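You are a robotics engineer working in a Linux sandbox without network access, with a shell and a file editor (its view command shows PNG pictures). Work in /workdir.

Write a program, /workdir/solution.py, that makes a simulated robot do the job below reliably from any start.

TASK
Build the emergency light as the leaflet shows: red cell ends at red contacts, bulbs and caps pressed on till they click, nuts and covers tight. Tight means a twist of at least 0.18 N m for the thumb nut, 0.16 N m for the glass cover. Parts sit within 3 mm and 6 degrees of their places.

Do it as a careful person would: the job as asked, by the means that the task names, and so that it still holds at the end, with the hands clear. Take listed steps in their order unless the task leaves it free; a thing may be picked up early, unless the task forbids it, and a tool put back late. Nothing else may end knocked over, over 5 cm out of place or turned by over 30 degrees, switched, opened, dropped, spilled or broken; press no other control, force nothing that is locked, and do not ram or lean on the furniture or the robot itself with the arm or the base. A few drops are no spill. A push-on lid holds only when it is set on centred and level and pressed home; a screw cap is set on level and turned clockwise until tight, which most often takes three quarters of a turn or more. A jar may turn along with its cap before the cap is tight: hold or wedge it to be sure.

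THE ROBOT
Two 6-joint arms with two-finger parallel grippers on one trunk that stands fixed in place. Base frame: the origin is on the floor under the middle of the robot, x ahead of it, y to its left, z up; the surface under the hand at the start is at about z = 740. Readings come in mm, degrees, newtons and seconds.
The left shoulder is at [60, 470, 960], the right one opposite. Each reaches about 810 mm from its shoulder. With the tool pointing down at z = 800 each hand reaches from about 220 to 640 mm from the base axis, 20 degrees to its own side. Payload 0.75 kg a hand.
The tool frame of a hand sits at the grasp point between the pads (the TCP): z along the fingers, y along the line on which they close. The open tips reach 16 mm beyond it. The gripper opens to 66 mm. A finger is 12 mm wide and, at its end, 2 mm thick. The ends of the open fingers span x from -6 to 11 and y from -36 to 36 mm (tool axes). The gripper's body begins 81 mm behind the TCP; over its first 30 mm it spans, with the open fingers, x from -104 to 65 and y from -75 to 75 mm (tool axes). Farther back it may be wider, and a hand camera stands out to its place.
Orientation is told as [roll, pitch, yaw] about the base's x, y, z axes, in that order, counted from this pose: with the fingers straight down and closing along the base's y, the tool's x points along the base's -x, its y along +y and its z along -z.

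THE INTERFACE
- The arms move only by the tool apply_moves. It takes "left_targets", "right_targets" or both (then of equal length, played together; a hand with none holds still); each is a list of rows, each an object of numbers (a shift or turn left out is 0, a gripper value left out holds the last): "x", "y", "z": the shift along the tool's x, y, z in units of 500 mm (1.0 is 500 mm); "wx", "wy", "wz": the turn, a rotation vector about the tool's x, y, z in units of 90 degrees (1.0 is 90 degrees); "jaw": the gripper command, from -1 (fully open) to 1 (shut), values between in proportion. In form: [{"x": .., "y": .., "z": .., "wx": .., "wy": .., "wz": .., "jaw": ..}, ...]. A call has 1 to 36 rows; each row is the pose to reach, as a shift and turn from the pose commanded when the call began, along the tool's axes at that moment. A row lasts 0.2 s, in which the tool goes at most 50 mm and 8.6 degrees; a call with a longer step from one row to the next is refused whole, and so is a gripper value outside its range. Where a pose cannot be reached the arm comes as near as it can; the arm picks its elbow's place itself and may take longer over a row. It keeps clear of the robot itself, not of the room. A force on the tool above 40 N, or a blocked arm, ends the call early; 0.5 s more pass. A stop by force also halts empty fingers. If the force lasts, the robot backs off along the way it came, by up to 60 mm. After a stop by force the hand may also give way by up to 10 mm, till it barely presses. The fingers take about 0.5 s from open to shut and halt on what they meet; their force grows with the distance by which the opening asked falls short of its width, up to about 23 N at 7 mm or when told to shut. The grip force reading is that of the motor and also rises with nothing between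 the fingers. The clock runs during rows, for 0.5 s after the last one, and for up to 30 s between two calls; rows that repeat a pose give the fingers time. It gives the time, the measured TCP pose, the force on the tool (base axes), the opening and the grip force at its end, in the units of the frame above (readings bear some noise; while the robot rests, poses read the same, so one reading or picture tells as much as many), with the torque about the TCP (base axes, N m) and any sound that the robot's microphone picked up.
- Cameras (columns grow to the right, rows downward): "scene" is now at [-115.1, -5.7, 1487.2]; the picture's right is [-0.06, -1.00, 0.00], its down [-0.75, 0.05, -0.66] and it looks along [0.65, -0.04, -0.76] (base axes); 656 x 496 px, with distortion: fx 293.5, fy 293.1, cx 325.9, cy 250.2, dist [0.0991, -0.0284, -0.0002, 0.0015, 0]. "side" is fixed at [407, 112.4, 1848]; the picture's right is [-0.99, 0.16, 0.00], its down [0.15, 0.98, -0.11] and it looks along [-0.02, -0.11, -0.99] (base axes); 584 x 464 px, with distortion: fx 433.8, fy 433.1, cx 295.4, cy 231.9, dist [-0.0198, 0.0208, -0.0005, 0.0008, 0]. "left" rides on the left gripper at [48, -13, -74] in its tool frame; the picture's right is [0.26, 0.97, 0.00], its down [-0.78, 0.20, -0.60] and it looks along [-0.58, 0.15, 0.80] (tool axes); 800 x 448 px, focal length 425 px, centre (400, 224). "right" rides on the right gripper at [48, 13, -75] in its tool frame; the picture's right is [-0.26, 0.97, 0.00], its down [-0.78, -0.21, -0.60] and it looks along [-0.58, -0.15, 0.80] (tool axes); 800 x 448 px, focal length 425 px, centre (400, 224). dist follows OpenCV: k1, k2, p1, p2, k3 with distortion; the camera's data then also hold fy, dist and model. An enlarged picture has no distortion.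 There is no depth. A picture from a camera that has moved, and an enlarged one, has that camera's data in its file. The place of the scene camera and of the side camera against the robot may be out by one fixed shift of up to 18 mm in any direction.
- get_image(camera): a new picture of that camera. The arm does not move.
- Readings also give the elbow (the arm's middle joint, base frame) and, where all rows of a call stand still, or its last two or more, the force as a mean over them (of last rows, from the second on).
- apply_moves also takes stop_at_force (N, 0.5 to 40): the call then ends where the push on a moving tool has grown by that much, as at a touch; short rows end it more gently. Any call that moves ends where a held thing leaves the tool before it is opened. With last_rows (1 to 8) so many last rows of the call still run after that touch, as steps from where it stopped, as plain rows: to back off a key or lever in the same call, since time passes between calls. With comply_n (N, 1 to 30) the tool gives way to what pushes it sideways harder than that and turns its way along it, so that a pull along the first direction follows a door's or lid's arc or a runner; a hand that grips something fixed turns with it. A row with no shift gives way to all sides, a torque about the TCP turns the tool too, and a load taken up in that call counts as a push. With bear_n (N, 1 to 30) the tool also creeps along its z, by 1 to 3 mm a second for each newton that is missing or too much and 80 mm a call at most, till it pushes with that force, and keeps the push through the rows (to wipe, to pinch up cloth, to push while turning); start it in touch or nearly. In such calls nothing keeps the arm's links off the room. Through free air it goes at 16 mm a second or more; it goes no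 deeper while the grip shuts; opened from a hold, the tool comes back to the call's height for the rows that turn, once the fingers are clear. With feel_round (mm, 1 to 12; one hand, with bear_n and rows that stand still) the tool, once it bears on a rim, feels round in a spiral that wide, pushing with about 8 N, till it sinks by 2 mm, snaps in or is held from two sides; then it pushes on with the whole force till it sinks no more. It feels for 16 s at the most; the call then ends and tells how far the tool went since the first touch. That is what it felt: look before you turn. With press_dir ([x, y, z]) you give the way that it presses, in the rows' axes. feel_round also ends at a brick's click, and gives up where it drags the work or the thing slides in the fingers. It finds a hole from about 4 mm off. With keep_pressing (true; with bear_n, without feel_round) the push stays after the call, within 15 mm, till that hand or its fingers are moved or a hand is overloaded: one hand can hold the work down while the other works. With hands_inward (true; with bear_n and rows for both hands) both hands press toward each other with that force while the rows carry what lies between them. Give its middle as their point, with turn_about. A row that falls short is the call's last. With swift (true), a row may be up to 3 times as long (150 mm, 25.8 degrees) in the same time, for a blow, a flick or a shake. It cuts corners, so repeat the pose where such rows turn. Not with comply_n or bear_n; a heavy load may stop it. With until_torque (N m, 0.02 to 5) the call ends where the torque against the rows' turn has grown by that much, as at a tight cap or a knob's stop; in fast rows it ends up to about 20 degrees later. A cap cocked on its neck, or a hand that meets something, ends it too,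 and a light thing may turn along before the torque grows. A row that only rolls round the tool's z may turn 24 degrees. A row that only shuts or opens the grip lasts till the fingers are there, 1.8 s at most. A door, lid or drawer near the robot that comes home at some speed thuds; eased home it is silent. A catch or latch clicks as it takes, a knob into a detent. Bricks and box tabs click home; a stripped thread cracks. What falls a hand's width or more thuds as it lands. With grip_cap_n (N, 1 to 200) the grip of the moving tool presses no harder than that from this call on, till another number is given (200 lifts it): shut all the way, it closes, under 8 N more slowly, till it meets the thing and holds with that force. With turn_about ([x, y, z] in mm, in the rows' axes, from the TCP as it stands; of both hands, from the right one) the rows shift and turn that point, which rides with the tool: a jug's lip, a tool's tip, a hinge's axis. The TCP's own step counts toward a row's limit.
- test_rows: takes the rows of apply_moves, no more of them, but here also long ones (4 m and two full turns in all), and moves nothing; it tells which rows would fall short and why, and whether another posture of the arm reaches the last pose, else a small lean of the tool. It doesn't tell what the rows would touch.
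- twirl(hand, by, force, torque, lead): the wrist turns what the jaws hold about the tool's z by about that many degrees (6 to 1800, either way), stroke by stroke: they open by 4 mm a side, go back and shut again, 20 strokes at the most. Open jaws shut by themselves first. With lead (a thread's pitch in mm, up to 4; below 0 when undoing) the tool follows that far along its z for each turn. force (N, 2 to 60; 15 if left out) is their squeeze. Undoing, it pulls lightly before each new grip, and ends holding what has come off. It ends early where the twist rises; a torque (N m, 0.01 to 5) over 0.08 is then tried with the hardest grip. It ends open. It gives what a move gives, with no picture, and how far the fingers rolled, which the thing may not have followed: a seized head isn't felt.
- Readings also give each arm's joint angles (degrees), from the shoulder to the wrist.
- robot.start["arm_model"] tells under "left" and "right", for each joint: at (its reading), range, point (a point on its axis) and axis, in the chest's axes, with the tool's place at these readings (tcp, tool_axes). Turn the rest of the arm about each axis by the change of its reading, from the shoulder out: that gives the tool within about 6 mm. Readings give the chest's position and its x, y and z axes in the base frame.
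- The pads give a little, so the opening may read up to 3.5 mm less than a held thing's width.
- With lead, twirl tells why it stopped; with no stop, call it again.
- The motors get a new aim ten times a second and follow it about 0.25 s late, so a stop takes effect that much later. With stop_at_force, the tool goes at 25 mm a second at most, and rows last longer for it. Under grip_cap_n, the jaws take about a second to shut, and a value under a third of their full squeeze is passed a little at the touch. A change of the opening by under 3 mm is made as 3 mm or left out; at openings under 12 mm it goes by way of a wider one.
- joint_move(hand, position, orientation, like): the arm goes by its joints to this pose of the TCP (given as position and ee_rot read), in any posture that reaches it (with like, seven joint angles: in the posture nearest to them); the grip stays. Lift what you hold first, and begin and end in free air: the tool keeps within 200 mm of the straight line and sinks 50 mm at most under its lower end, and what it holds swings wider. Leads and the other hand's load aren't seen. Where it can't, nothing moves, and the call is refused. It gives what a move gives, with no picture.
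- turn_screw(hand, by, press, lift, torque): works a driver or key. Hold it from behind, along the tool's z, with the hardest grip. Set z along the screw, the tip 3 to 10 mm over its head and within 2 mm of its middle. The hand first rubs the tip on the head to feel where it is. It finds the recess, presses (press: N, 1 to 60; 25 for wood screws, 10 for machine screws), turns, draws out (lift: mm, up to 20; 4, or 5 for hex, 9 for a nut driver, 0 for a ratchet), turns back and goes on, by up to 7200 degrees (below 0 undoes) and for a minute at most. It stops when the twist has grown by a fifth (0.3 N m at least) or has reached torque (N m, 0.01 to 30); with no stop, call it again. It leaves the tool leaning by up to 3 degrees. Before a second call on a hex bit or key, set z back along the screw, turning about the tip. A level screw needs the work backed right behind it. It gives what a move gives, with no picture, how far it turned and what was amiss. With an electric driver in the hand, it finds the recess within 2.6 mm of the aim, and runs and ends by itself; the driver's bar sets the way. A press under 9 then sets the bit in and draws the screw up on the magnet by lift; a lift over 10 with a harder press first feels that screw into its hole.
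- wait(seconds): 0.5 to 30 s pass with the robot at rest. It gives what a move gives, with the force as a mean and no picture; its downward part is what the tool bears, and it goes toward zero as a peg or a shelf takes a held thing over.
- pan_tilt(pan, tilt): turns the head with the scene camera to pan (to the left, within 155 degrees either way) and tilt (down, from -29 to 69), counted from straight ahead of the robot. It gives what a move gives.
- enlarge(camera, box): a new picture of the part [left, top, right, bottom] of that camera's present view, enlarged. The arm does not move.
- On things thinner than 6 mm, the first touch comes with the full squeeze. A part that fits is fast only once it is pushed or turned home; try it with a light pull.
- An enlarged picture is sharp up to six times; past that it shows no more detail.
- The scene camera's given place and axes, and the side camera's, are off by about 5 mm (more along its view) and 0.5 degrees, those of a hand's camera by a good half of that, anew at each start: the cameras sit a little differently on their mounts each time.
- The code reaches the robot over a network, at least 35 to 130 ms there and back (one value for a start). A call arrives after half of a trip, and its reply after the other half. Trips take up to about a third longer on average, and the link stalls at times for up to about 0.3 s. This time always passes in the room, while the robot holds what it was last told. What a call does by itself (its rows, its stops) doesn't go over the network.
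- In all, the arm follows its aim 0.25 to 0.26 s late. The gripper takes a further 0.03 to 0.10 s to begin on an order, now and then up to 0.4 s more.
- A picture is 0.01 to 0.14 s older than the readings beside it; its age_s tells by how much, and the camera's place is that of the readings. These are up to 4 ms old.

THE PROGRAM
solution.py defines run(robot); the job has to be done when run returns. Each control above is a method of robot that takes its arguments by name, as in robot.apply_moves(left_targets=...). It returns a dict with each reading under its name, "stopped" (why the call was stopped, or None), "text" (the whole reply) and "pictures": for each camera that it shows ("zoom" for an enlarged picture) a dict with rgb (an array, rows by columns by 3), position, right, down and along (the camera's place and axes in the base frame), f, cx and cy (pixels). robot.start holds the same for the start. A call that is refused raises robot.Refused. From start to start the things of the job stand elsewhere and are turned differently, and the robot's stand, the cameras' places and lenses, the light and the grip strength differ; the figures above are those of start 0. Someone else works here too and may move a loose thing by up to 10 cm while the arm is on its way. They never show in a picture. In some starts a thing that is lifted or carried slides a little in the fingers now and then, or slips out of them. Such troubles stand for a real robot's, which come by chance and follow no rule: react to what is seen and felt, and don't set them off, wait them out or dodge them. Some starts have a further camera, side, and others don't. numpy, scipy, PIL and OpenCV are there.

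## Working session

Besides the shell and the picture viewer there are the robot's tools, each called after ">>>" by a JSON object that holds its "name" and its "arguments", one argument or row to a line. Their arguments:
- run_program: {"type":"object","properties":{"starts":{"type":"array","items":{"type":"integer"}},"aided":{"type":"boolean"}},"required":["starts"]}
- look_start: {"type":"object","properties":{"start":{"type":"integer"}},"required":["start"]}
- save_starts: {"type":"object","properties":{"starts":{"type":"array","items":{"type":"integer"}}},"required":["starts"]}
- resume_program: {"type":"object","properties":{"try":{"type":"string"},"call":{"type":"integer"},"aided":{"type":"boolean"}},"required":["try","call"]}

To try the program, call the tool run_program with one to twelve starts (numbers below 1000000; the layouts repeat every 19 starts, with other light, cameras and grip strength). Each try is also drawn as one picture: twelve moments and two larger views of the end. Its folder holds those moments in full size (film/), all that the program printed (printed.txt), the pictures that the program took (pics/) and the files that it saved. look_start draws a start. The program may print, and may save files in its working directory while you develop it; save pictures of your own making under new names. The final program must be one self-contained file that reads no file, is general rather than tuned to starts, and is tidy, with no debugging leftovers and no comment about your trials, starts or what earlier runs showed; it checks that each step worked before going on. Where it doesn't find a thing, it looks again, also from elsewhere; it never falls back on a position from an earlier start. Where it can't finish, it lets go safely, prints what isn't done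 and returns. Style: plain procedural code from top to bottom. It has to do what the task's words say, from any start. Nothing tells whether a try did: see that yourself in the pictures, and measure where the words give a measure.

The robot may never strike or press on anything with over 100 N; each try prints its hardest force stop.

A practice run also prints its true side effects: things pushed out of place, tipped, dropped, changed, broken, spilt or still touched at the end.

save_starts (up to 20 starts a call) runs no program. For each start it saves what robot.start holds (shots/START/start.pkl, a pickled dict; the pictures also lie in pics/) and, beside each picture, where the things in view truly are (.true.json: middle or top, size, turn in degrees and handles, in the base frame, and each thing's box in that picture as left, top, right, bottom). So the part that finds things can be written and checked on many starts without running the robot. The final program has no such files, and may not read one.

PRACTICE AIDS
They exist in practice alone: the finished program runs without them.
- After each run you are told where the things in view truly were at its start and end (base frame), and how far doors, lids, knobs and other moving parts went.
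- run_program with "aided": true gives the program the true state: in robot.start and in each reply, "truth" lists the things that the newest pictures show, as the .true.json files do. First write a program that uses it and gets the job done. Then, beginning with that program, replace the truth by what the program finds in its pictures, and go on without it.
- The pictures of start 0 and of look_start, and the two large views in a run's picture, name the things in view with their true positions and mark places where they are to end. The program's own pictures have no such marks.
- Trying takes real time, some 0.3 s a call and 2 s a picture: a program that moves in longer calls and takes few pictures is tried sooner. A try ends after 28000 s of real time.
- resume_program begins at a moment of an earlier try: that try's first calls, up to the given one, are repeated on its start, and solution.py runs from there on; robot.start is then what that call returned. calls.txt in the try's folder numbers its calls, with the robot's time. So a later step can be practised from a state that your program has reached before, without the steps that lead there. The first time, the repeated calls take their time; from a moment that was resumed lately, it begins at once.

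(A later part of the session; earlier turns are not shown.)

```bash
cd /workdir && sed -n 1091,1660p solution.py
```

```text
def get_bearings():
    """Trims the robot; if that fails, it turns its head and looks again."""
    for pan in (12, -12):
        try:
            return trim_all()
        except SETBACKS as trouble:
            print(f'Trying again: {trouble}.')
            ask('pan_tilt', pan=pan, tilt=48)
            world['scene'] = ask('get_image', camera='scene')['pictures']['scene']
    trim_all()


# ---------------------------------------------------------------- keeping track of the things

def levelled(T, z=None):
    """The pose made level, unless it clearly isn't."""
    return level(T[0, 3], T[1, 3], T[2, 3] if z is None else z, heading(T)) if slant(T) < 9 else T


def forget(thing):
    world['things'] = [other for other in world['things'] if other is not thing]
    world['misses'].append(thing)


def support():
    """The housing, or the plate once it covers the housing."""
    return [thing for thing in things_of('housing') + things_of('front plate') if 'seat' in thing][-1]


def move_work(pose):
    """Notes a new pose of the support, and of all that goes with it."""
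    T = pose @ inverse(support()['seat'])
    for thing in built():
        thing['pose'] = T @ thing['seat']


def find_work(view, pivot, yaws, doubt):
    """Searches a view for the support, turned about a point and off by up to so many pixels; gives pose and share of edges."""
    base, start, tries, fits = support(), support()['pose'], [], []
    for yaw in yaws:
        move_work(frame(turn(z=yaw), pivot) @ frame(p=-pivot) @ start)
        tries.append(shift_search(view, *body(base), neighbours(base, built()), doubt, doubt / 18, 140))
    for _, pose in sorted(tries, key=lambda found: -found[0])[:3]:
        move_work(pose)
        fits.append(refit([view], base, built(), (6, 6, 2, 0.6, 0.6, 3), (10, 7, 5, 3)))
    move_work(start)
    return max(fits, key=lambda found: found[1])


def gone(plan, thing):
    """Whether a plan view shows bare table where a thing was."""
    column, row = project(plan, thing['pose'][:3, 3]).astype(int)
    return 0 <= row < plan['seen'].shape[0] and 0 <= column < plan['seen'].shape[1] and bare_table(plan)[row, column]


def survey():
    """Looks the table over with the scene camera, and notes anew where the things are."""
    for hand in HANDS:
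        park(hand)
    plan, base = table_plan(scene_views()), support()
    _, quality = refit([plan], base, built(), (3, 3, 3, 0.3, 0.3, 1), (4, 3))
    if quality < 0.6:
        pose, better = max((find_work(plan, base['pose'][:3, 3], range(-60, 61, 5), doubt) for doubt in (45, 110)),
                           key=lambda found: found[1])
        if better > max(quality + 0.1, 0.5):
            move_work(levelled(pose, TABLE_Z + base['seat'][2, 3]))
    earlier = [thing for thing in world['things'] if 'seat' not in thing and not thing.get('astray')]
    known = [thing for thing in world['things'] if 'seat' in thing or thing.get('astray')]
    world['things'] = known + recognise(plan, KINDS, known)
    for thing in earlier:
        for other in things_of(thing['kind']):
            if 'tries' in thing and 'seat' not in other and overlap(thing, other):
                other['tries'] = thing['tries']
        if not gone(plan, thing) and len(things_of(thing['kind'])) < KINDS[thing['kind']]['count']:
            if not any(overlap(thing, other) for other in world['things'] if 'seat' not in other):
                world['things'].append(thing)
    map_room(plan)


def stray_colour(plan, name):
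    """For each pixel: how densely the colours of a kind lie round it where the known things should show other ones."""
    size = plan['seen'].shape[::-1]
    pixels = np.stack(np.meshgrid(*(np.linspace(2, length - 3, length // 4) for length in size)), -1)
    expected = cast(plan, [body(thing) for thing in world['things']], pixels.reshape(-1, 2))[1].reshape(pixels.shape[:2])
    own = likeness(plan, KINDS[name]['keys']) * ~bare_table(plan)
    for material in np.unique(expected):
        due = cv2.dilate((expected == material).astype(np.float32), np.ones((3, 3)))
        explained = likeness(plan, [material]) * cv2.resize(due, size)
        if material == ORANGE and BRASS in KINDS[name]['keys'] and explained.max() > 0.8:  # brass is only a little yellower
            redness = plan['tint'][..., 1] - np.median(plan['tint'][explained > 0.8, 1])
            explained = explained * np.clip((redness + 0.11) / 0.06, 0, 1)
        own = own * (1 - explained)
    inner, outer = (cv2.GaussianBlur(own.astype(np.float32), (0, 0), min(share * min(KINDS[name]['half']), 60))
                    for share in (0.7, 2))
    return inner - outer


def agreement(view, solids, T, others):
    """From 0 to 1: how well a view shows the edges of a shape, and its colours between them."""
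    T, quality, _ = fit([view], solids, T, others, (1.5, 1.5, 1.5, 1, 1, 1), (4, 3), spacing=3.0)
    corners = project(view, carry(T, outline(solids, (0, 0, 0), 10)[0]))
    pixels = np.stack(np.meshgrid(*np.linspace(corners.min(0), corners.max(0), 30).T), -1).reshape(-1, 2)
    _, material, _, owner = cast(view, [(solids, T)] + others, pixels)
    off = (((sample(view['tint'], pixels[:, None]) - view['tints'][material]) / (0.4, 0.22, 0.22)) ** 2).sum(2).min(1)
    off = np.where(np.isin(material, (BRASS, MIRROR)), off / 3, off)
    own = (owner == 0) & (material != HIDDEN)
    return quality * np.sum(1 / (1 + off[own] ** 2 / 4)) / (own.sum() + 10)


def end_for_end(views, thing):
    """Turns the noted pose of a cover over if its ribs, which belong round the glass, show at the foot; tells if they did."""
    angles, heights = np.meshgrid(np.radians(np.arange(0, 360, 1.5)), np.r_[8:18, 23:33])
    wall, ribs, seen = np.stack([28.3 * np.cos(angles), 28.3 * np.sin(angles), heights], -1), 0, 0
    for view in views:
        pixels, eye = project(view, carry(thing['pose'], wall)), carry(inverse(thing['pose']), view['T'][:3, 3])
        _, material, _, owner = cast(view, [body(thing)] + neighbours(thing, world['things']), pixels.reshape(-1, 2))
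        facing = wall[..., :2] @ eye[:2] / 28.3 > 28.3 + 0.15 * np.linalg.norm(eye)
        shade = np.where(facing & ((owner == 0) & (material != HIDDEN)).reshape(facing.shape),
                         sample(view['tint'], pixels)[..., 0], np.nan)
        ripple = (2 * shade - np.roll(shade, 5, 1) - np.roll(shade, -5, 1)).reshape(2, 10, -1)
        ribs, seen = ribs + np.abs(np.nansum(ripple, 1)).sum(1), seen + np.isfinite(ripple).sum((1, 2))
    lower, upper = ribs / (seen + 100)
    wrong = lower > 2.5 * upper + 0.03
    if wrong:
        thing['pose'] = levelled(thing['pose'] @ frame(turn(y=180), KINDS['glass cover']['height'] * UP))
        thing.update(astray=True, relayed=False)
    return wrong


def centre_of(kind):
    """The middle of a shape, in its own frame."""
    return (kind['solids'][:, 3].min() + kind['solids'][:, 4].max()) / 2 * UP


def marks_on(views, thing):
    """How strongly the top of a module is marked; a hidden top gets a middling value."""
    kind, marks = KINDS[thing['kind']], []
    points = carry(thing['pose'], np.mgrid[-0.7:0.7:12j, -0.7:0.7:24j, 1:2].reshape(3, -1).T * (*kind['half'], kind['height']))
    for view in views:
        pixels, eye = project(view, points), view['T'][:3, 3] - points.mean(0)
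        _, material, _, owner = cast(view, [body(thing)] + neighbours(thing, world['things']), pixels)
        shown = (owner == 0) & (material != HIDDEN)
        if shown.mean() > 0.6 and thing['pose'][:3, 2] @ eye > 0.25 * np.linalg.norm(eye):
            marks.append(np.linalg.norm(sample(view['tint'], pixels[shown, None])[:, 0].std(0)))
    return min(marks, default=0.17)


def top_up(views, thing):
    """The pose of a module that suits its outline and puts its top on the face which bears marks, or else on a hidden one."""
    centre, fits = centre_of(KINDS[thing['kind']]), []
    for roll in range(0, 360, 90):
        rolled = dict(thing, pose=thing['pose'] @ frame(turn(y=roll), centre) @ frame(p=-centre))
        rolled['pose'], quality = refit(views, rolled, world['things'], (3, 3, 3, 1, 1, 3), (7, 4, 3), spacing=3.0)
        fits.append((min(marks_on(views, rolled), 0.25) + 0.3 * quality, rolled['pose']))
    return max(fits, key=lambda found: found[0])[1]


def without_spin(kind, T):
    """The pose of a round shape, turned about its own axis till its y lies level."""
    R = turn(z=np.degrees(np.arctan2(T[1, 2], T[0, 2]))) @ turn(y=slant(T))
    return frame(R, T[:3, 3]) if kind['solids'][:, 0].all() else T


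def at_rest(kind, T):
    """The nearest pose in which a thing stands on the table, lies on it or stands on its head."""
    halves, axis = (*kind['half'], kind['height'] / 2), np.abs(T[2, :3]).argmax()
    lean = np.cross(T[:3, axis] * np.sign(T[2, axis]), UP)
    R = turn(*lean / (np.linalg.norm(lean) + 1e-9) * np.degrees(np.arcsin(np.linalg.norm(lean)))) @ T[:3, :3]
    return frame(R, np.r_[carry(T, halves[2] * UP)[:2], TABLE_Z + halves[axis]] - halves[2] * R[:, 2])


def postures(name):
    """The attitudes from which a thing is fitted: only the plate is sure to lie the right way up."""
    if name == 'front plate':
        return [turn(z=yaw) for yaw in range(0, 360, 15)]
    if name in POCKETS:
        return [turn(z=yaw) @ R for R in (turn(), turn(y=45), turn(y=90), turn(y=135), turn(x=90)) for yaw in range(0, 180, 20)]
    return [turn(z=yaw) @ turn(y=polar) for polar in range(0, 181, 30)
            for yaw in np.linspace(0, 360, int(12 * np.sin(np.radians(polar))) + 1, endpoint=False)]


def tumble(views, name, place):
    """Fits a thing from many attitudes, each with a point of its axis at a place; gives the best evidence, score and pose."""
    kind, others = KINDS[name], neighbours(dict(kind=name, pose=frame(p=place)), world['things'])
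    solids, spread, centre, found = kind['solids'], (9, 9, 9, 20, 20, 20), centre_of(kind), []
    axis = np.array([0, 2 * kind['half'][1], 0]) if name in POCKETS else np.ptp(solids[:, 3:5]) * UP
    points = [centre + share * axis for share in np.linspace(-0.35, 0.35, 5 if axis.max() > 35 else 3)]
    fits = [fit(views, solids, frame(R, place - R @ point), others, spread, (20, 14, 9, 5), spacing=7.0)
            for R in postures(name) for point in points]
    for T, _, _ in sorted(fits, key=lambda result: -result[1])[:12]:
        T = fit(views, solids, T, others, spread, (7, 4, 3), spacing=3.0)[0]
        poses = [(1, without_spin(kind, T))]
        rest = at_rest(kind, poses[0][1])
        if kind['fold'] < 360 and abs(carry(T, centre)[2] - carry(rest, centre)[2]) < 7:
            rest = fit(views, solids, rest, others, (9, 9, 2, 0.4, 0.4, 20), (7, 4, 3), spacing=3.0)[0]
            poses.append((1.15, without_spin(kind, rest)))
        for likelihood, T in poses:
            scores = [agreement(view, solids, T, others) for view in views]
            edges = [len(visible_edges(view, solids, T, others)[0]) for view in views]
            found.append((likelihood * np.sqrt(edges) @ scores, np.mean(scores), T))
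    return max(found, key=lambda result: result[0])


def fit_anyhow(views, name, point):
    """Fits a thing of a kind to views of a place, at any height; it may also lie on its side or stand on its head."""
    kind = KINDS[name]
    grid = point * (1, 1, 0) + np.mgrid[-66:67:3, -66:67:3, TABLE_Z + 8:TABLE_Z + 105:3].reshape(3, -1).T
    plans = [plan_view([view], point[:2] - 150, point[:2] + 150) for view in views]
    rough = tumble(views, name, grid[sum(stray_colour(plan, name)[pixels_at(plan, grid)] for plan in plans).argmax()])
    finer = tumble(views, name, carry(rough[2], centre_of(kind)))
    _, score, T = max(rough, finer, key=lambda result: result[0])
    thing = dict(kind=name, pose=T @ inverse(kind['model']), score=score, examined=True)
    if name in POCKETS:
        thing['pose'] = top_up(views, thing)
    return dict(thing, pose=levelled(thing['pose']), astray=slant(thing['pose']) > 9 or thing['pose'][2, 3] > TABLE_Z + 8)


def looks_at(point, count):
    """Brings the nearer hand to so many sides of a point, and gives its view from each."""
    hand = min(HANDS, key=lambda hand: np.linalg.norm(point - SHOULDER[hand]))
    make_way(hand)
    for T in varied_looks(hand, [point], count):
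        try:
            go(hand, T, 66)
        except Trouble:
            continue
        yield hand_view(hand)


def note_thread(thing):
    """A nut or cover that is found standing on its thread counts as set in: it must be screwed on, not lifted."""
    rest = HEIGHTS[thing['kind']][2]
    for seat in free_seats(thing['kind']):
        x, y, height = gap_between(thing['pose'], seat_pose(seat))[:3]
        if slant(thing['pose']) < 9 and np.hypot(x, y) < 9 and -6 < height < rest + 3:
            thing.update(seat=seat, pose=seat_pose(seat), thread=np.clip(height - 1.5, 0, rest), snug=False, fast=False)


def examine(name, point):
    """Looks closely for a thing that may have fallen or toppled at a place; tells whether it is there."""
    misses = sum(miss['kind'] == name for miss in world['misses'])
    views = [dict(view, plain=0.6) for view in looks_at(point, 4 + misses // 2 % 3)]
    thing = fit_anyhow(views, name, point) if views else dict(score=0)
    if thing['score'] < 0.32:
        return False
    world['things'].append(thing)
    if name == 'glass cover':
        end_for_end(views, thing)
    if name in PITCH:
        note_thread(thing)
    return True


def look_closer(thing):
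    forget(thing)
    examine(thing['kind'], carry(thing['pose'], KINDS[thing['kind']]['height'] / 2 * UP) + 10 * UP)


def suspects(plan, name):
    """The places where a plan view shows the colours of a missing thing, the likeliest first."""
    density, room = stray_colour(plan, name) * table_top(plan), world['room']
    rows, columns = np.nonzero((density >= cv2.dilate(density, np.ones((61, 61)))) & (density > 0.12))
    points = on_level(plan, np.c_[columns, rows], TABLE_Z + 30)
    lost = [miss['pose'][:2, 3] for miss in world['misses'] if miss['kind'] == name]
    away = np.linalg.norm(points[:, :2] - lost[-1], axis=1) if lost else 0
    promise = density[rows, columns] / (1 + (away / 150) ** 2) * ~room['tall'][pixels_at(room['plan'], points)]
    return points[np.argsort(-promise)[:np.sum(promise > 0.07)]]


def sweep():
    """Looks the table over with the hands' cameras, first where the scene camera shows least; gives each stop's plan views."""
    room = world['room']
    shown = cv2.blur((room['bare'] | room['tall']).astype(np.float32), (160, 160))
    points = [np.array((x, y, TABLE_Z)) for x in (260, 460, 640) for y in (-380, -190, 0, 190, 380, 570)]
    for point in sorted(points, key=lambda point: shown[pixels_at(room['plan'], point)] - 0.3 * (point[0] < 300)):
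        plans = [plan_view([view], point[:2] - 190, point[:2] + 190) for view in looks_at(point, 2)]
        for plan in plans:
            world['things'] += recognise(plan, KINDS, world['things'])
        yield plans

< truncated lines 281-292 >
...""Looks for a missing thing: where the scene camera shows its colours, then with the hands' cameras all over the table."""
    count, tried = len(things_of(name)), list(suspects(world['room']['plan'], name)[:3])
    if any(examine(name, point) for point in tried):
        return
    for plans in sweep():
        if len(things_of(name)) > count:
            return
        for place in [place for plan in plans for place in suspects(plan, name)[:1]]:
            if all(np.linalg.norm(place - other) > 50 for other in tried):
                tried.append(place)
                if examine(name, place):
                    return
    raise Trouble(f'a {name} is not in sight')


# ---------------------------------------------------------------- choosing grips and ways

ORDER = ('cell', 'surge module', 'mains terminal', 'charger module', 'front plate', 'thumb nut',
         'green cap', 'red cap', 'bulb', 'reflector', 'glass cover')
PAD = np.array([2.5, 0.0, 11.0])
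GRIP_HEIGHT = {'cell': 9, 'charger module': 16, 'surge module': 14, 'mains terminal': 12, 'thumb nut': 11,
               'green cap': 9, 'red cap': 9, 'bulb': 18, 'reflector': 24, 'glass cover': 16, 'front plate': 11, 'housing': 35}
PITCH = {'thumb nut': 1.0, 'glass cover': 2.0}
CLICKING = ('green cap', 'red cap', 'bulb')
TOPPLING = CLICKING + tuple(PITCH)
LIFT = 42.0


def seats(name):
    """The places of a kind of thing, in the housing's frame."""
    if name == 'cell':
        return [level(x, 0, FLOOR_Z - 1.2, 90 if i % 2 == 0 else -90) for i, x in enumerate(CELL_X)]
    if name in POCKETS:
        return [level(*POCKETS[name][:2], FLOOR_Z)]
    if name in ('green cap', 'red cap'):
        return [level(0, PEG_Y if name == 'green cap' else -PEG_Y, WALL_Z + BLOCK_Z)]
    if name == 'front plate':
        return [level(0, 0, WALL_Z)]
    return [level((STUD_X if name == 'thumb nut' else LAMP_X) * side, 0, WALL_Z + PLATE_Z) for side in (-1, 1)]


def free_seats(name):
    filled = [thing['seat'][:3, 3] for thing in built() if thing['kind'] == name]
    return [seat for seat in seats(name) if all(np.linalg.norm(seat[:3, 3] - place) > 5 for place in filled)]


def seat_pose(seat, height=0.0):
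    return shifted(things_of('housing')[0]['pose'] @ seat, height * UP)


def grips(name, upright=False, lean=0):
    """The ways to hold a kind of thing, the most upright first: each with its cost, its width and the tool's pose on the thing.

    A thing that has to be tipped over is best held at a lean to its own axis, and a small one with the very ends of the fingers.
    """
    kind = KINDS[name]
    widths = {'front plate': (24, 99), 'housing': (99, 4)}.get(name, [2 * half for half in kind['half']])
    places = {'housing': [(x, y) for x in (0, -35, 35, -70, 70) for y in (-58, 58)], 'cell': [(0, 0), (-9, 0), (9, 0)],
              'charger module': [(0, 0), (0, -20), (0, 20)]}.get(name, [(0, 0)])
    pad = PAD * (not upright, 1, 1) + 2.5 * UP * (lean > 0 and max(kind['half']) < 10)
    for off in [0] if upright else sorted(range(-48, 49, 8), key=abs):
        for tilt, (x, y), yaw in product(sorted({off + lean, off - lean}), places, (0, 180, 90, 270) if kind['fold'] else (0,)):
            width, R = widths[yaw % 180 == 0], attitude(yaw, tilt)
            z = GRIP_HEIGHT[name] + 0.04 * min(abs(tilt), 180 - abs(tilt))
            cost = (off / 20) ** 2 + abs(off) / 40 + (abs(x) / 100 if name == 'housing' else np.hypot(x, y) / 6)
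            if width < 60:
                yield dict(cost=cost, width=width, pose=frame(R, (x, y, z if abs(tilt) < 100 else kind['height'] - z) - R @ pad))


def grips_across(thing):
    """The ways to hold a toppled module with the fingers closing level; one that is wedged askew gets pinched by its edges."""
    kind, pose = KINDS[thing['kind']], thing['pose']
    spans, middle = pose[:3, :3] * (*kind['half'], kind['height'] / 2), carry(pose, centre_of(kind))
    for x, y, _ in pose[:3, :3].T[np.abs(pose[2, :3]) < 0.72]:
        for tilt, yaw, back in product((0, -15, 15, -30, 30, -40, 40, -45, 45, -50, 50), (90, 270), (0, 2, 4, 7)):
            R = attitude(np.degrees(np.arctan2(y, x)) + yaw, tilt)
            width = 2 * np.abs(R[:, 1] @ spans).sum()
            if width < 50:
                yield dict(cost=abs(tilt) / 30 + back / 2, width=width,
                           pose=inverse(pose) @ frame(R, middle - R @ (PAD + back * UP)))


def turned(T, yaws):
    return [T @ level(0, 0, 0, yaw) for yaw in yaws]


def alike(name, T):
    """The poses in which a thing looks as it does in this one."""
    return turned(T, range(0, 360, KINDS[name]['fold'] or 15))


def hover_over(T, name):
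    """Where the hand looks at a thing before it takes it: with the fingertips clear of its top, and both its ends in view."""
    back, aside = KINDS[name]['height'] - GRIP_HEIGHT[name] + 28, np.clip(max(KINDS[name]['half']) - 20, 0, 15)
    return shifted(T, (UP - T[:3, 2]) / (1 - T[2, 2]) * back + T[:3, 0] * (aside, aside, 0))


def strain(hand, T, heavy=False):
    """A cost for the posture, which is endless out of reach.

    A stretched arm or a straight wrist moves badly, the more so under load. A pose in which a step has failed is shunned too.
    """
    if T[2, 2] > -0.45 or not reachable(hand, T):
        return np.inf
    q = joints_for(hand, T)
    straight = max((70 if heavy else 52) - q[2], 0) / 9
    stretch = max(q[1] - 60, 0) / 6 + straight + max(straight - 0.5, 0) ** 2
    near_trunk = max(150 - carry(T, (-110, 0, -120))[0], 0) / 30
    apart = [(np.linalg.norm((carry(T, PAD) - carry(other, PAD))[:2]), np.sum(T[:3, :3] * other[:3, :3]))
             for other in world['failed']]
    tried = sum(1.5 * (distance < 5) + (distance < 25 and trace > 2.9) for distance, trace in apart)
    wrist = abs(q[3]) / 60 + max(q[4] - 105, 28 - q[4], 0) / 12 + (q[5] / 150) ** 2
    return stretch + 4 * abs(T[2, 1]) + wrist + near_trunk + tried


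def near_platform(T, gap):
    """A cost for the hand's nearness to the edge of the robot's platform, where the arm may refuse to go on."""
    points = carry(T, np.r_[finger_skin(gap + 8), BODY_SKIN])
    return max(PLATFORM_X + 11 - points[points[:, 2] < PLATFORM_Z + 5, 0].min(initial=np.inf), 0) / 4


def best_stance(hand, thing, options):
    """The cheapest of options = [(cost, tool pose, gap)] that the hand can reach, with room for it there and above."""
    best = (np.inf, None, None)
    for cost, T, gap in sorted(((cost + strain(hand, T, reach_of(thing) > 100), T, gap) for cost, T, gap in options),
                               key=lambda option: option[0]):
        if cost >= best[0]:
            break
        above = [shifted(T, LIFT * UP), hover_over(T, thing['kind'])]
        cost += max(strain(hand, pose) for pose in above) / 10 + near_platform(T, gap)
        if cost < best[0]:
            room = min(hand_clearance(pose, gap, [thing]) for pose in [T, shifted(T, 0.4 * LIFT * UP)] + above)
            if room > 0.8 and cost + max(8 - room, 0) / 4 < best[0]:
                best = (cost + max(8 - room, 0) / 4, T, gap)
    return best


def penned(thing):
    """Whether something else than bare table lies beside a thing, as when a cell is between the pegs of its rack."""
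    room, across = world['room'], KINDS[thing['kind']]['half'][1] + 12
    beside = carry(thing['pose'], list(product((-8, 0, 8), (-across, across), (0,))))
    return room['table'][pixels_at(room['plan'], beside)].mean() < 0.4


def pick_stance(hand, thing, grip):
    """The fingers may close on an oblong thing askew; they then turn it straight, if it is free to turn."""
    if not KINDS[thing['kind']]['fold']:
        gap = min(grip['width'] + 14, 66)
        return best_stance(hand, thing, [(0, T @ grip['pose'], gap) for T in alike(thing['kind'], thing['pose'])])
    most = {'cell': 50, 'charger module': 40, 'front plate': 0, 'housing': 0}.get(thing['kind'], 20)
    most *= int(slant(thing['pose']) < 30)
    skews, weight, options = range(-most, most + 1, 10), 1 + 3 * penned(thing), []
    for skew, T in zip(skews, turned(thing['pose'], skews)):
        gaps = (gap for gap in np.arange(grip['width'] + (8 if thing.get('astray') else 12), 67, 4)
                if not skew or distance_to(*body(thing), carry(T @ grip['pose'], finger_skin(gap))) > 4.5)
        options += [(weight * (abs(skew) / 8 + (skew / 30) ** 2), T @ grip['pose'], gap) for gap in islice(gaps, 1)]
    return best_stance(hand, thing, options)


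def place_stance(hand, thing, grip, goals):
    return best_stance(hand, thing, [(0, T @ grip['pose'], min(grip['width'] + 7, 66)) for T in goals])


def cheapest(plans):
    return min(plans, key=lambda plan: plan['cost'], default=dict(cost=np.inf))


def plan_carry(hand, thing, goals, upright=False):
    """The best way for one hand to take a thing and put it in one of the goal poses; its cost is endless if there is none."""
    best, lean = dict(cost=np.inf), 8 * round((slant(thing['pose']) + slant(goals[0])) / 16)
    toppled = thing['kind'] in POCKETS and slant(thing['pose']) > 9
    for grip in grips_across(thing) if toppled else grips(thing['kind'], upright, lean):
        if best['cost'] <= grip['cost']:
            continue
        place_cost, place, _ = place_stance(hand, thing, grip, goals)
        if grip['cost'] + place_cost < best['cost']:
            pick_cost, pick, gap = pick_stance(hand, thing, grip)
            if grip['cost'] + place_cost + pick_cost < best['cost']:
                best = dict(cost=grip['cost'] + place_cost + pick_cost, hand=hand, thing=thing, width=grip['width'],
                            grip=grip['pose'], pick=pick, gap=gap, goal=place @ inverse(grip['pose']))
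    return best


def least_cost(name, stance, upright=False):
    """The lowest cost of a stance over all grips."""
    best = np.inf
    for grip in grips(name, upright):
        if grip['cost'] < best:
            best = min(best, grip['cost'] + stance(grip)[0])
    return best


def seat_costs(name, goals):
    """How well each hand reaches the best of the goal poses."""
    thing = loose(name)[0]
    return {hand: least_cost(name, lambda grip: place_stance(hand, thing, grip, goals), name in PITCH) for hand in HANDS}


def free_spots(thing, giver, taker, reserved=()):
    """Places on the bare table with room round them, those that both hands reach most easily first."""
    room = world['room']
    free = room['bare'] & ~covered(room['plan'], [other for other in (*world['things'], *reserved) if other is not thing])
    spots = np.array([(x, y, TABLE_Z) for x in range(240, 600, 10) for y in range(-500, 600, 10)])
    spare = cv2.distanceTransform(free.astype(np.uint8), cv2.DIST_L2, 3)[pixels_at(room['plan'], spots)] - reach_of(thing)
    far = [np.linalg.norm((spots - SHOULDER[hand])[:, :2], axis=1) for hand in (giver, taker)]
    cost = (np.maximum(far[0] - 520, 0) / 60) ** 2 + (np.maximum(far[1] - 510, 0) / (25 if thing['kind'] in PITCH else 50)) ** 2
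    cost += np.maximum(30 - spare, 0) / 15 + np.maximum(300 - spots[:, 0], 0) / 40
    cost += np.linalg.norm(spots - thing['pose'][:3, 3], axis=1) / 2000
    chosen = []
    for spot in spots[spare > 4][np.argsort(cost[spare > 4])]:
        if len(chosen) < 10 and all(np.linalg.norm(spot - other) > 35 for other in chosen):
            chosen.append(spot)
    return chosen


def plan_relay(name, goals):
    """The best way to set a thing down at a spot from which a hand can take it to one of the goals."""
    places = seat_costs(name, goals)
    picks = [(least_cost(name, lambda grip: pick_stance(hand, thing, grip)), hand, thing)
             for hand in HANDS for thing in loose(name)]
    pairs = sorted(((cost + places[taker], giver, taker, thing) for cost, giver, thing in picks for taker in HANDS),
                   key=lambda pair: pair[0])
    best = dict(cost=np.inf)
    for least, giver, taker, thing in pairs:
        for spot in free_spots(thing, giver, taker):
            if best['cost'] <= least + 2.5:
                break
            for pose in turned(frame(p=spot), range(0, KINDS[name]['fold'] or 1, 30)):
                onward = plan_carry(taker, dict(thing, pose=pose), goals, name in PITCH)['cost']
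                if onward < best['cost']:
                    plan = plan_carry(giver, thing, alike(name, pose))
                    best = cheapest([best, dict(plan, cost=plan['cost'] + onward)])
    return dict(best, cost=best['cost'] + 3, relay=True)


def plan_move(thing, stands):
    """The best way to bring a toppled thing, just as it lies, to one of the stands = [(hand, poses)]."""
    as_it_lies = shifted(thing['pose'], -np.r_[rim_points(thing).mean(0)[:2], rim_points(thing)[:, 2].min()])
    return dict(cheapest(plan_carry(hand, thing, [T @ as_it_lies for T in poses]) for hand, poses in stands), relay=True)


def plan_righting(thing):
    """The best way to stand a toppled thing up on a free spot, or else to lay it down so that this can be done next.

    A wedged module is only pulled out, and left to fall on one of its faces.
    """
    kind = KINDS[thing['kind']]
    stands = [(hand, turned(frame(p=spot), range(0, 360, 15))) for hand in HANDS for spot in free_spots(thing, hand, hand)[:4]]
    if thing['kind'] in POCKETS and np.abs(thing['pose'][2, :3]).max() < 0.96:
        return plan_move(thing, stands)
    best = cheapest(plan_carry(hand, thing, upright) for hand, upright in stands)
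    for hand, upright in stands if best['cost'] > 12 and kind['fold'] < 360 else []:
        for T, axis in product(upright[::2], (1, 0) if kind['fold'] else (1,)):
            tipped = T @ frame(turn(*90 * np.eye(3)[axis]), kind['half'][1 - axis] * UP) @ frame(p=-kind['height'] / 2 * UP)
            plan = plan_carry(hand, thing, turned(tipped, (0, 180)))
            if plan['cost'] + 11 < best['cost']:
                onward = plan_carry(hand, dict(thing, pose=tipped), upright)['cost']
                best = cheapest([best, dict(plan, cost=plan['cost'] + 8 + onward)])
        if best['cost'] < 21:
            break
    return dict(best, relay=True) if best['cost'] < np.inf else plan_move(thing, stands)


def overreach(hand, points):
    """By how many steps of 30 mm the points lie beyond the easy reach of the upright hand."""
    return np.maximum(np.linalg.norm((points - SHOULDER[hand])[..., :2], axis=-1) - 548, 0) / 30


def elbow_room(thing, shifts):
    """For each shift of the housing: how far it would stay from a thing."""
    x, y, _ = np.abs(carry(inverse(seat_pose(np.eye(4))), rim_points(thing).mean(0) - shifts)).T
    return np.minimum(np.maximum(x - 115, y - 60), np.maximum(x - 142, y - 12)) - reach_of(thing)


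def awkwardness(name, shifts):
    """For each shift of the housing: how badly the hands would reach the free seats, and how it would hem in the parts."""
    total = 0
    for rank, kind in enumerate(ORDER[ORDER.index(name):]):
        weight = (2 if rank == 0 else 1) * (0.25 if ORDER.index(name) <= ORDER.index('thumb nut') < ORDER.index(kind) else 1)
```

```bash
cd /workdir && sed -n 1661,2080p solution.py
```

```text
        fetch = [min([(overreach(hand, thing['pose'][:3, 3]) / 2) ** 2 for thing in loose(kind)] + [2]) for hand in HANDS]
        for seat in free_seats(kind):
            over = np.array([overreach(hand, seat_pose(seat)[:3, 3] + shifts) for hand in HANDS])
            total += weight * (((over.T / 2) ** 2 + fetch).min(1) + (kind in PITCH or kind in CLICKING) * 1.5 * over.min(0) ** 2)
    return total + sum((np.clip(30 - elbow_room(thing, shifts), 0, 35) / 20) ** 2 for thing in spare_parts())


def overhang(thing):
    """How far a thing has to be drawn away from the robot before it can rise past the edge of its platform."""
    return max(PLATFORM_X + 8 - carry(thing['pose'], foot_of(thing))[:, 0].min(), 0)


def slides_freely(shift, ignore, urgent):
    """Whether the housing has room all along a shift and leaves room to lift the plate. If urgent, its ears may pass things."""
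    walls = [*product(np.linspace(-115, 115, 24), (-60, 60), (5, 14)), *product((-115, 115), np.linspace(-60, 60, 13), (5, 14))]
    rim = np.array(walls + list(product((-142, -128, 128, 142), (-12, 0, 12), (31,) if urgent else (5, 14))))
    length = np.linalg.norm(shift)
    ways = [(shift * share, min(0.2 * length * share - 5, 7)) for share in np.linspace(1, 0, int(length / 12) + 2)[1:-1]]
    ends = [(shift, 7)] + [(shift - (overhang(plate), 0, 0), 5) for plate in loose('front plate')]
    for way, margin in ends + ways:
        points = carry(levelled(seat_pose(np.eye(4)), TABLE_Z), rim + margin * np.sign(rim) * (1, 1, 0))
        if clearance(points + way, [*built(), *ignore]) <= 4:
            return False
    return True


def hemmed(name):
    """The things of a kind that lie close beside the housing."""
    return [thing for thing in spare_parts() if thing['kind'] == name and elbow_room(thing, 0) < 25]


def plan_shift(name, urgent=False, ignore=()):
    """The best way to slide the housing towards the hands. Unless urgent, it has to gain much, and the hand has to pull.

    If urgent, it counts most to get away from things that it hems in; it may brush them, but not run into them.
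    """
    base, close = support(), hemmed(name) if urgent else []
    steps = product(range(-160, 101 if urgent else 41, 10), range(-240, 241, 10), (0,))
    shifts = np.array([shift for shift in steps if np.linalg.norm(shift) > (24 if urgent else 35)])
    gains = awkwardness(name, np.zeros((1, 3))) - awkwardness(name, shifts) - np.linalg.norm(shifts, axis=1) / 100
    for thing in close:
        rooms = np.minimum([elbow_room(thing, shifts * share) for share in np.linspace(0, 1, 16)], 50)
        gains += np.where(rooms.min(0) > np.minimum(rooms[0], 10) - 3, (rooms[-1] - rooms[0]) / 1.5, -np.inf)
    for shift in shifts[np.argsort(-gains)[:np.sum(gains > (0.5 if urgent else 3.5))]]:
        if slides_freely(shift, [*ignore, *close], urgent):
            hands = [hand for hand in HANDS if urgent or (SHOULDER[hand] - base['pose'][:3, 3]) @ shift > 0]
            plan = cheapest(plan_carry(hand, base, [shifted(base['pose'], shift)]) for hand in hands)
            if plan['cost'] < 14:
                return dict(plan, shift=shift)
    return dict(cost=np.inf)


def plan_aside(things, reserved=()):
    """The best way to move one of these things to a free spot."""
    plan = cheapest(plan_carry(hand, thing, turned(frame(p=spot), range(0, 360, 15)))
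                    for thing in things for hand in HANDS for spot in free_spots(thing, hand, hand, reserved)[:3])
    return dict(plan, relay=True)


def plan_room(name):
    """A move that makes room for a kind of thing: of a part that hems it in, of the housing, or of a part in its way."""
    base, close = support(), hemmed(name)
    parts = [thing for thing in spare_parts() if not thing.get('relayed') and not any(thing is other for other in close)]
    plan = plan_aside([other for other in parts for thing in loose(name)
                       if other is not thing and distance_to(*body(other), rim_points(thing)) < 25])
    riding = any(rim_points(thing)[:, 2].min() > TABLE_Z + 8 and overlap(thing, base) for thing in spare_parts())
    if plan['cost'] < np.inf or riding:
        return plan
    plan = plan_shift(name, True, parts)
    blocking = [thing for thing in parts if 'shift' in plan
                and not slides_freely(plan['shift'], close + [other for other in parts if other is not thing], True)]
    if not blocking:
        return plan
    plan = plan_aside(blocking, [dict(base, pose=shifted(base['pose'], plan['shift'] * share)) for share in (0.6, 1.2)])
    return plan if plan['cost'] < np.inf else plan_shift(name, True)


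def fingertip(R):
    """The point of the fingertips that bears on a top when the tool is turned like this."""
    return np.array([2.6 - np.clip(42 * R[2, 0], -5.9, 5.9), 0, 16])


def top_of(kind):
    return min(kind['solids'][:, 4].max(), kind['height'] + 1)


def plan_touch(thing, gap):
    """The hand and the pose in which its fingertips stand on a thing's top, as upright as can be."""
    kind = KINDS[thing['kind']]
    top, yaws = thing['pose'][:3, 3] + top_of(kind) * UP, range(0, 360, 90 if kind['fold'] else 15)
    attitudes = [(tilt, attitude(heading(thing['pose']) + yaw, tilt)) for tilt in range(-40, 41, 8) for yaw in yaws]
    options = [(abs(tilt) / 10, frame(R, top - R @ fingertip(R)), gap) for tilt, R in attitudes]
    stances = [(*best_stance(hand, thing, options), hand) for hand in HANDS]
    _, T, _, hand = min(stances, key=lambda stance: stance[0] + np.linalg.norm(tool(stance[3])[:3, 3] - top) / 800)
    if T is None:
        raise Trouble(f"no hand reaches the top of the {thing['kind']}")
    return hand, T


# ---------------------------------------------------------------- taking and placing

# Heights of a thing's foot over its seat: where it is clear of all, where it meets its guides, and where it comes to rest.
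HEIGHTS = {'cell': (48, 15.6, 0), 'surge module': (48, 4, 0), 'mains terminal': (48, 4, 0), 'charger module': (48, 4, 0),
           'front plate': (35, 16, 0), 'thumb nut': (35, 12, 6), 'green cap': (30, 6, 1), 'red cap': (30, 6, 1),
           'bulb': (40, 7, 1.5), 'reflector': (42, 10, 0), 'glass cover': (50, 10, 5)}
TIGHT = {'thumb nut': 0.18, 'glass cover': 0.16}
# How far a thing may seem to lie beside or above its seat, and how much of its edges has to show there.
LEEWAY = {'cell': (4, 4, 0.8), 'front plate': (15, 5.5, 0.6), 'reflector': (2.5, 2, 0.65)}
# Ways in which a thing may have moved in the fingers: millimetres across the camera's view, and degrees of swing.
SLIPS = [(across, 0) for across in (0, -3.5, 3.5, -7, 7)]
SLIPS += [(across, swing) for swing in (9, -9, 18, -18, 27, -27) for across in (0, -4, 4)]


def locate(view, thing, doubt, rise):
    """Fits a thing that is at most so many millimetres beside and above its noted place; gives pose and share of edges."""
    kind, others = KINDS[thing['kind']], neighbours(thing, world['things'])
    sightline = thing['pose'][:3, 3] + 0.7 * kind['height'] * UP - view['T'][:3, 3]
    reach = doubt * view['f'] / np.linalg.norm(sightline)
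    yaws = (0,) if not kind['fold'] else (-7, 0, 7, 180) if thing['kind'] == 'cell' else (-4, 0, 4)
    tries = [shift_search(view, kind['solids'], T @ kind['model'], others, reach, reach / 16)
             for T in turned(thing['pose'], yaws)]
    guess, fits = max(tries, key=lambda found: found[0])[1], []
    for depth in (0, -0.5, 0.5, -1, 1):
        start = shifted(guess, depth * rise * sightline / np.linalg.norm(sightline))
        T, quality, _ = fit([dict(view, plain=0.6)], kind['solids'], start, others,
                            (8, 8, 0.4 * rise, 0.5, 0.5, 8), (12, 8, 5, 3))
        fits.append((T @ inverse(kind['model']), quality))
    return max(fits, key=lambda found: found[1] - 0.18 * abs(found[0][2, 3] - thing['pose'][2, 3]) / rise)


def held_pose(hand):
    return tool(hand) @ arms[hand]['grip']


def holding(hand):
    """The opening of the fingers tells whether the thing is still between them."""
    return -5 < opening(hand) - arms[hand]['plan']['width'] < 3


def check_hold(hand):
    if not holding(hand):
        raise Trouble(f"the {hand} hand has no proper hold of the {arms[hand]['held']['kind']}")


def grain(view):
    """The directions of the edges in a view, whichever of their sides is the brighter."""
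    smooth = cv2.GaussianBlur(view['tint'], (0, 0), 1.2)
    dx, dy = (cv2.Sobel(smooth, cv2.CV_32F, *order, scale=0.125) for order in ((1, 0), (0, 1)))
    return np.stack([(dx * dx - dy * dy).sum(2), (2 * dx * dy).sum(2)], -1) / ((dx * dx + dy * dy).sum(2, keepdims=True) + 0.001)


def imprint(view, thing):
    """The grain of a held thing alone, without a border of 12 pixels."""
    own, fingers = np.zeros((2,) + view['rgb'].shape[:2], np.uint8)
    cv2.fillConvexPoly(own, cv2.convexHull(project(view, rim_points(thing)).astype(np.int32)), 1)
    for hull in view['blind']:
        cv2.fillConvexPoly(fingers, hull.astype(np.int32), 1)
    return (grain(view) * (cv2.dilate(own, np.ones((7, 7))) > cv2.dilate(fingers, np.ones((9, 9))))[..., None])[12:-12, 12:-12]


def resemblance(view, earlier):
    """How well a view repeats an earlier imprint, and how many pixels from where it was."""
    if earlier is None:
        return 0.0, 0
    match = cv2.matchTemplate(grain(view), earlier, cv2.TM_CCORR) / max(np.sum(earlier ** 2), 50)
    return match.max(), np.abs(np.array(np.unravel_index(match.argmax(), match.shape)) - 12).max()


def check_grip(hand, view):
    """Fits the held thing to the hand's view, and notes how it sits in the fingers; it may have slid or swung in them.

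    Gives the share of its edges that were found.
    """
    check_hold(hand)
    arm, thing, fits = arms[hand], arms[hand]['held'], []
    thing['pose'], model = held_pose(hand), KINDS[thing['kind']]['model']
    likeness, offset = resemblance(view, arm['imprint'])
    if likeness > 0.7 and offset < 2:
        return likeness
    near = dict(view, T=camera_mount(hand), plain=0.6)
    others = [(solids, inverse(tool(hand)) @ T) for solids, T in neighbours(thing, world['things'])]
    large = reach_of(thing) > 100
    spread, reaches = ((3, 2, 3, 3, 5, 3), (30, 20, 12, 8, 5, 3)) if large else ((3, 1.5, 3, 1.5, 2.5, 1.5), (12, 8, 5, 3))
    narrow = likeness > 0.7 or thing['kind'].endswith('cap') and overlap(thing, support())
    for across, swing in SLIPS[:1] if narrow else SLIPS:
        for depth in (0,) if narrow else (0, -4, 4, 8):
            moved = frame(turn(y=swing), PAD + turn(y=-30) @ (across, 0, depth)) @ frame(p=-PAD)
            T, quality, _ = fit([near], body(thing)[0], moved @ arm['grip'] @ model, others, spread, reaches, spacing=3.0)
            change = gap_between(frame(p=-PAD) @ T @ inverse(arm['grip'] @ model) @ frame(p=PAD), np.eye(4))
            fits.append((quality - 0.02 * np.linalg.norm(change[:3]) - 0.004 * np.linalg.norm(change[3:]),
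                         quality, T @ inverse(model)))
        score, quality, grip = max(fits, key=lambda found: found[0])
        if score > 0.78 - 0.003 * len(fits):
            break
    if quality > 0.55:
        arm['grip'] = grip
    thing['pose'] = held_pose(hand)
    arm['imprint'] = imprint(view, thing) if quality > 0.65 else None
    return quality


def swing_of(hand):
    """By how many degrees the held thing has turned in the fingers."""
    return np.linalg.norm(turn_of(arms[hand]['grip'][:3, :3] @ arms[hand]['plan']['grip'][:3, :3]))


def check_work(hand, view):
    """Fits the housing, or the plate once it covers the housing, to a hand's view. It may have turned under the hand."""
    base = support()
    prior = levelled(base['pose'], TABLE_Z + base['seat'][2, 3])
    pose, quality = refit([view], base, world['things'], (6, 6, 2, 0.6, 0.6, 3), (16, 10, 6, 3), prior=prior)
    if quality < 0.6:
        pose, quality = max((pose, quality), find_work(view, tool(hand)[:3, 3], range(-20, 21, 4), 50),
                            key=lambda found: found[1])
    if quality < 0.45:
        raise Trouble('the housing is not where it was')
    move_work(pose)


def look_at_work(hand):
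    """One picture tells both where the housing is and how the thing sits in the fingers."""
    view = hand_view(hand)
    check_grip(hand, view)
    if swing_of(hand) > (7 if arms[hand]['held']['kind'] in PITCH else 20):
        raise Trouble(f"the {arms[hand]['held']['kind']} has turned in the fingers")
    if arms[hand]['held']['kind'] != 'front plate':
        check_work(hand, view)


def rise(hand, height=LIFT):
    slide(hand, within_reach(hand, shifted(tool(hand), height * UP)))


def feel_ground(hand, T, z):
    """Lowers the open fingers past a pose, the farther the softer the arm is; gives how far above the height z they land."""
    give = levers(hand, joints(hand))[2] @ lead(hand, joints(hand), (0, 0, 0), UP)
    slide(hand, shifted(T, -min(5.5 + 2.5 * give, 8.5) * UP), stride=5, free=False)
    above = carry(tool(hand), finger_skin(opening(hand)))[:, 2].min() - z
    relax(hand)
    if above > 4.5:
        raise Trouble(f'something keeps the {hand} hand from getting down')
    return above


def take(plan, T):
    """Lowers the open fingers round a thing and closes them on it."""
    hand, thing, name = plan['hand'], plan['thing'], plan['thing']['kind']
    above = shifted(T, (KINDS[name]['height'] - GRIP_HEIGHT[name] + 12) * UP)
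    slide(hand, above, plan['gap'])
    settle(hand, above, 2.0, 2)
    if name.endswith('cap') and slant(thing['pose']) < 9:
        T = shifted(T, feel_ground(hand, T, thing['pose'][2, 3]) * UP)
    slide(hand, T)
    if tool(hand)[2, 3] < T[2, 3] + 5:
        settle(hand, T, 1.8, 2)
    miss = gap_between(tool(hand), T)
    if np.linalg.norm(miss[:3]) > 5:
        raise Trouble(f'the fingers do not get round the {name}')
    set_jaws(hand, 0)
    grip = frame(p=(inverse(tool(hand)) @ T)[:3, 3] * (1, 0, 1)) @ inverse(plan['grip'])
    arms[hand].update(held=thing, grip=grip, plan=plan, imprint=None, origin=levelled(tool(hand) @ grip, thing['pose'][2, 3]))
    check_hold(hand)


def hover(hand, T, name, gap):
    """Brings a hand over the pose that it is to take up, and gives its view."""
    make_way(hand)
    go(hand, hover_over(T, name), gap)
    return hand_view(hand)


def grasp(plan):
    """Looks at a thing from close by and closes the fingers on it. Gives False if it lies so that a new plan is due."""
    thing, name, noted = plan['thing'], plan['thing']['kind'], plan['thing']['pose']
    view = hover(plan['hand'], plan['pick'], name, min(plan['gap'] + 20, 66))
    if 'seat' in thing:
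        check_work(plan['hand'], view)
    else:
        raised = thing.get('astray') or name in ('cell', 'front plate', 'glass cover')
        pose, quality = locate(view, thing, 18, 10 if raised and not thing.get('examined') else 4)
        if quality < (0.68 if name in TOPPLING and not thing.get('examined') else 0.5):
            forget(thing)
            raise Trouble(f'the {name} is not where it was')
        thing['pose'] = levelled(pose)
        if name == 'glass cover' and end_for_end([view], thing):
            return False
        if name in POCKETS and slant(pose) < 9 and marks_on([view], thing) < 0.13:
            look_closer(thing)
            return False
    change = gap_between(thing['pose'], noted)
    if np.linalg.norm(change[:2]) > 9 or abs(change[5]) > 15:
        return False
    take(plan, thing['pose'] @ inverse(noted) @ plan['pick'])
    return True


def lift_off(hand):
    """Lifts the held thing; one that lies under the edge of the robot's platform is drawn out first."""
    arm = arms[hand]
    outward = np.array([overhang(arm['held']), 0, 0])
    if outward.any():
        rise(hand, 10)
        slide(hand, shifted(tool(hand), outward))
        arm['origin'] = shifted(arm['origin'], outward)
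    rise(hand)
    askew = check_grip(hand, hand_view(hand)) < 0.4 or swing_of(hand) > (7 if arm['held']['kind'] in PITCH else 12)
    if askew and 'relay' not in arm['plan']:
        raise Trouble(f"the {arm['held']['kind']} has turned in the fingers")


def release(hand):
    """Opens the fingers a little and lifts them off the thing."""
    arm = arms[hand]
    thing, arm['held'] = arm['held'], None
    thing['pose'] = tool(hand) @ arm['grip']
    relax(hand)
    set_jaws(hand, min(max(arm['plan']['width'], opening(hand)) + 7, 66))
    rise(hand, max(rim_points(thing)[:, 2].max() - carry(tool(hand), PAD)[2], 0) + 30)


def carry_to(hand, pose, **options):
    slide(hand, pose @ inverse(arms[hand]['grip']), **options)


def set_down(hand, pose):
    """Sets the held thing down on the table, or where it came from."""
    thing = arms[hand]['held']
    go(hand, within_reach(hand, shifted(pose, 35 * UP) @ inverse(arms[hand]['grip'])))
    check_grip(hand, hand_view(hand))
    carry_to(hand, shifted(pose, 7 * UP))
    carry_to(hand, shifted(pose, -1.5 * UP), stride=5, free=False)
    release(hand)
    thing['pose'] = levelled(thing['pose'], pose[2, 3])


def seated(hand, seat):
    """Whether the held thing is down in its seat.

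    A cell that lies deep in the fingers has to drop the last bit. A module, whose height is gauged afterwards, gets more
    benefit of the doubt with each try.
    """
    thing, name = arms[hand]['held'], arms[hand]['held']['kind']
    miss = gap_between(held_pose(hand), seat_pose(seat, HEIGHTS[name][2]))
    tips = carry(inverse(arms[hand]['grip']), FINGER_SKIN)[:, 2].min()
    slack = max(2.5 - tips, 0) if name == 'cell' else 0.3 * min(thing['tries'], 4) if name in POCKETS else 0
    return miss[2] < 2.2 + slack and np.linalg.norm(miss[:2]) < 5


def press_home(hand, clicks):
    """Presses the held cap or bulb down, harder each time, till there is one more click than so many; tells whether it came."""
    q, start = joints(hand), tool(hand)
    for force in (7, 12, 17, 22)[:4 if arms[hand]['held']['kind'] == 'bulb' else 3]:
        if world['clicks'] == clicks and np.linalg.norm(gap_between(tool(hand), start)[:3]) < 5:
            bear_down(hand, q, arms[hand]['grip'][:3, 3], force)
    return world['clicks'] > clicks


def set_in(hand, seat):
    """Lowers the held thing into its seat. If it stops on an edge, it is lifted and aimed anew, a little farther aside each time.

    A thing that cannot slip off a narrow peg also feels its way.
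    """
    thing, name, clicks = arms[hand]['held'], arms[hand]['held']['kind'], world['clicks']
    clear, entry, rest = HEIGHTS[name]
    go(hand, seat_pose(seat, clear) @ inverse(arms[hand]['grip']))
    look_at_work(hand)
    settle(hand, seat_pose(seat, clear - 5) @ inverse(arms[hand]['grip']), 4.0, 1)
    carry_to(hand, seat_pose(seat, entry + 5))
    inward = (SHOULDER[hand] - seat_pose(seat)[:3, 3]) @ seat_pose(seat)[:3, :3] * (1, 1, 0)
    for attempt in range(12):
        look_at_work(hand)
        tries = thing['tries'] = thing.get('tries', -1) + 1
        aside = 0.7 * (tries % 12) ** 0.5 * turn(z=137.5 * (tries - 1))
        aim = shifted(seat, (0.5 * np.eye(3) + aside) @ inward / np.linalg.norm(inward))
        settle(hand, seat_pose(aim, entry + 3) @ inverse(arms[hand]['grip']), 1.7 if attempt == 0 else 1.0, 2)
        carry_to(hand, seat_pose(aim, rest - 2.5), stride=5, free=False)
        if attempt % 3 == 2 and reach_of(thing) > 14 and not seated(hand, seat):
            play(hand, [arms[hand]['aim']] * 3, bear_n=6, feel_round=4, press_dir=(-tool(hand)[2, :3]).tolist())
        if name in CLICKING and world['clicks'] > clicks:
            return
        if seated(hand, seat) and (name not in CLICKING or press_home(hand, clicks)):
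            return
        relax(hand)
        carry_to(hand, seat_pose(seat, max(entry, gap_between(held_pose(hand), seat_pose(seat))[2]) + 5))
    raise Trouble(f'the {name} does not go into its place')


def twist(hand):
    """The clockwise torque that the wrist keeps up, from three readings."""
    readings = [world['reading']] + [ask('wait', seconds=0.5) for _ in range(2)]
    return np.mean([reading[hand + '_torque'][2] for reading in readings])


def roll_left(hand):
    return 160 + SIDE[hand] * arms[hand]['aim'][5]


def grip_anew(hand, thing, back):
    """Opens the fingers, rolls them back and closes them again on the axis of a nut or cover."""
    set_jaws(hand, min(arms[hand]['plan']['width'] + 12, 66))
    roll(hand, -back, 23)
    check_work(hand, hand_view(hand))
    pose = seat_pose(thing['seat'], thing['thread'])
    settle(hand, level(*pose[:3, 3], heading(held_pose(hand))) @ inverse(arms[hand]['grip']), 2.0, 2)
    set_jaws(hand, 0)
    check_hold(hand)


def tighten(hand, wanted):
    """Turns on by small steps till the wrist keeps up that torque; gives the most that it was.

    The fingers may slip over a facet of the grip before they find their best hold on the next one.
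    """
    twists = [0.0]
    while twists[-1] < wanted and len(twists) < 13 and roll_left(hand) > 0 and opening(hand) > arms[hand]['plan']['width'] - 2.5:
        roll(hand, 5 if twists[-1] < 0.15 else 3, 5)
        twists.append(twist(hand))
    return max(twists)
```

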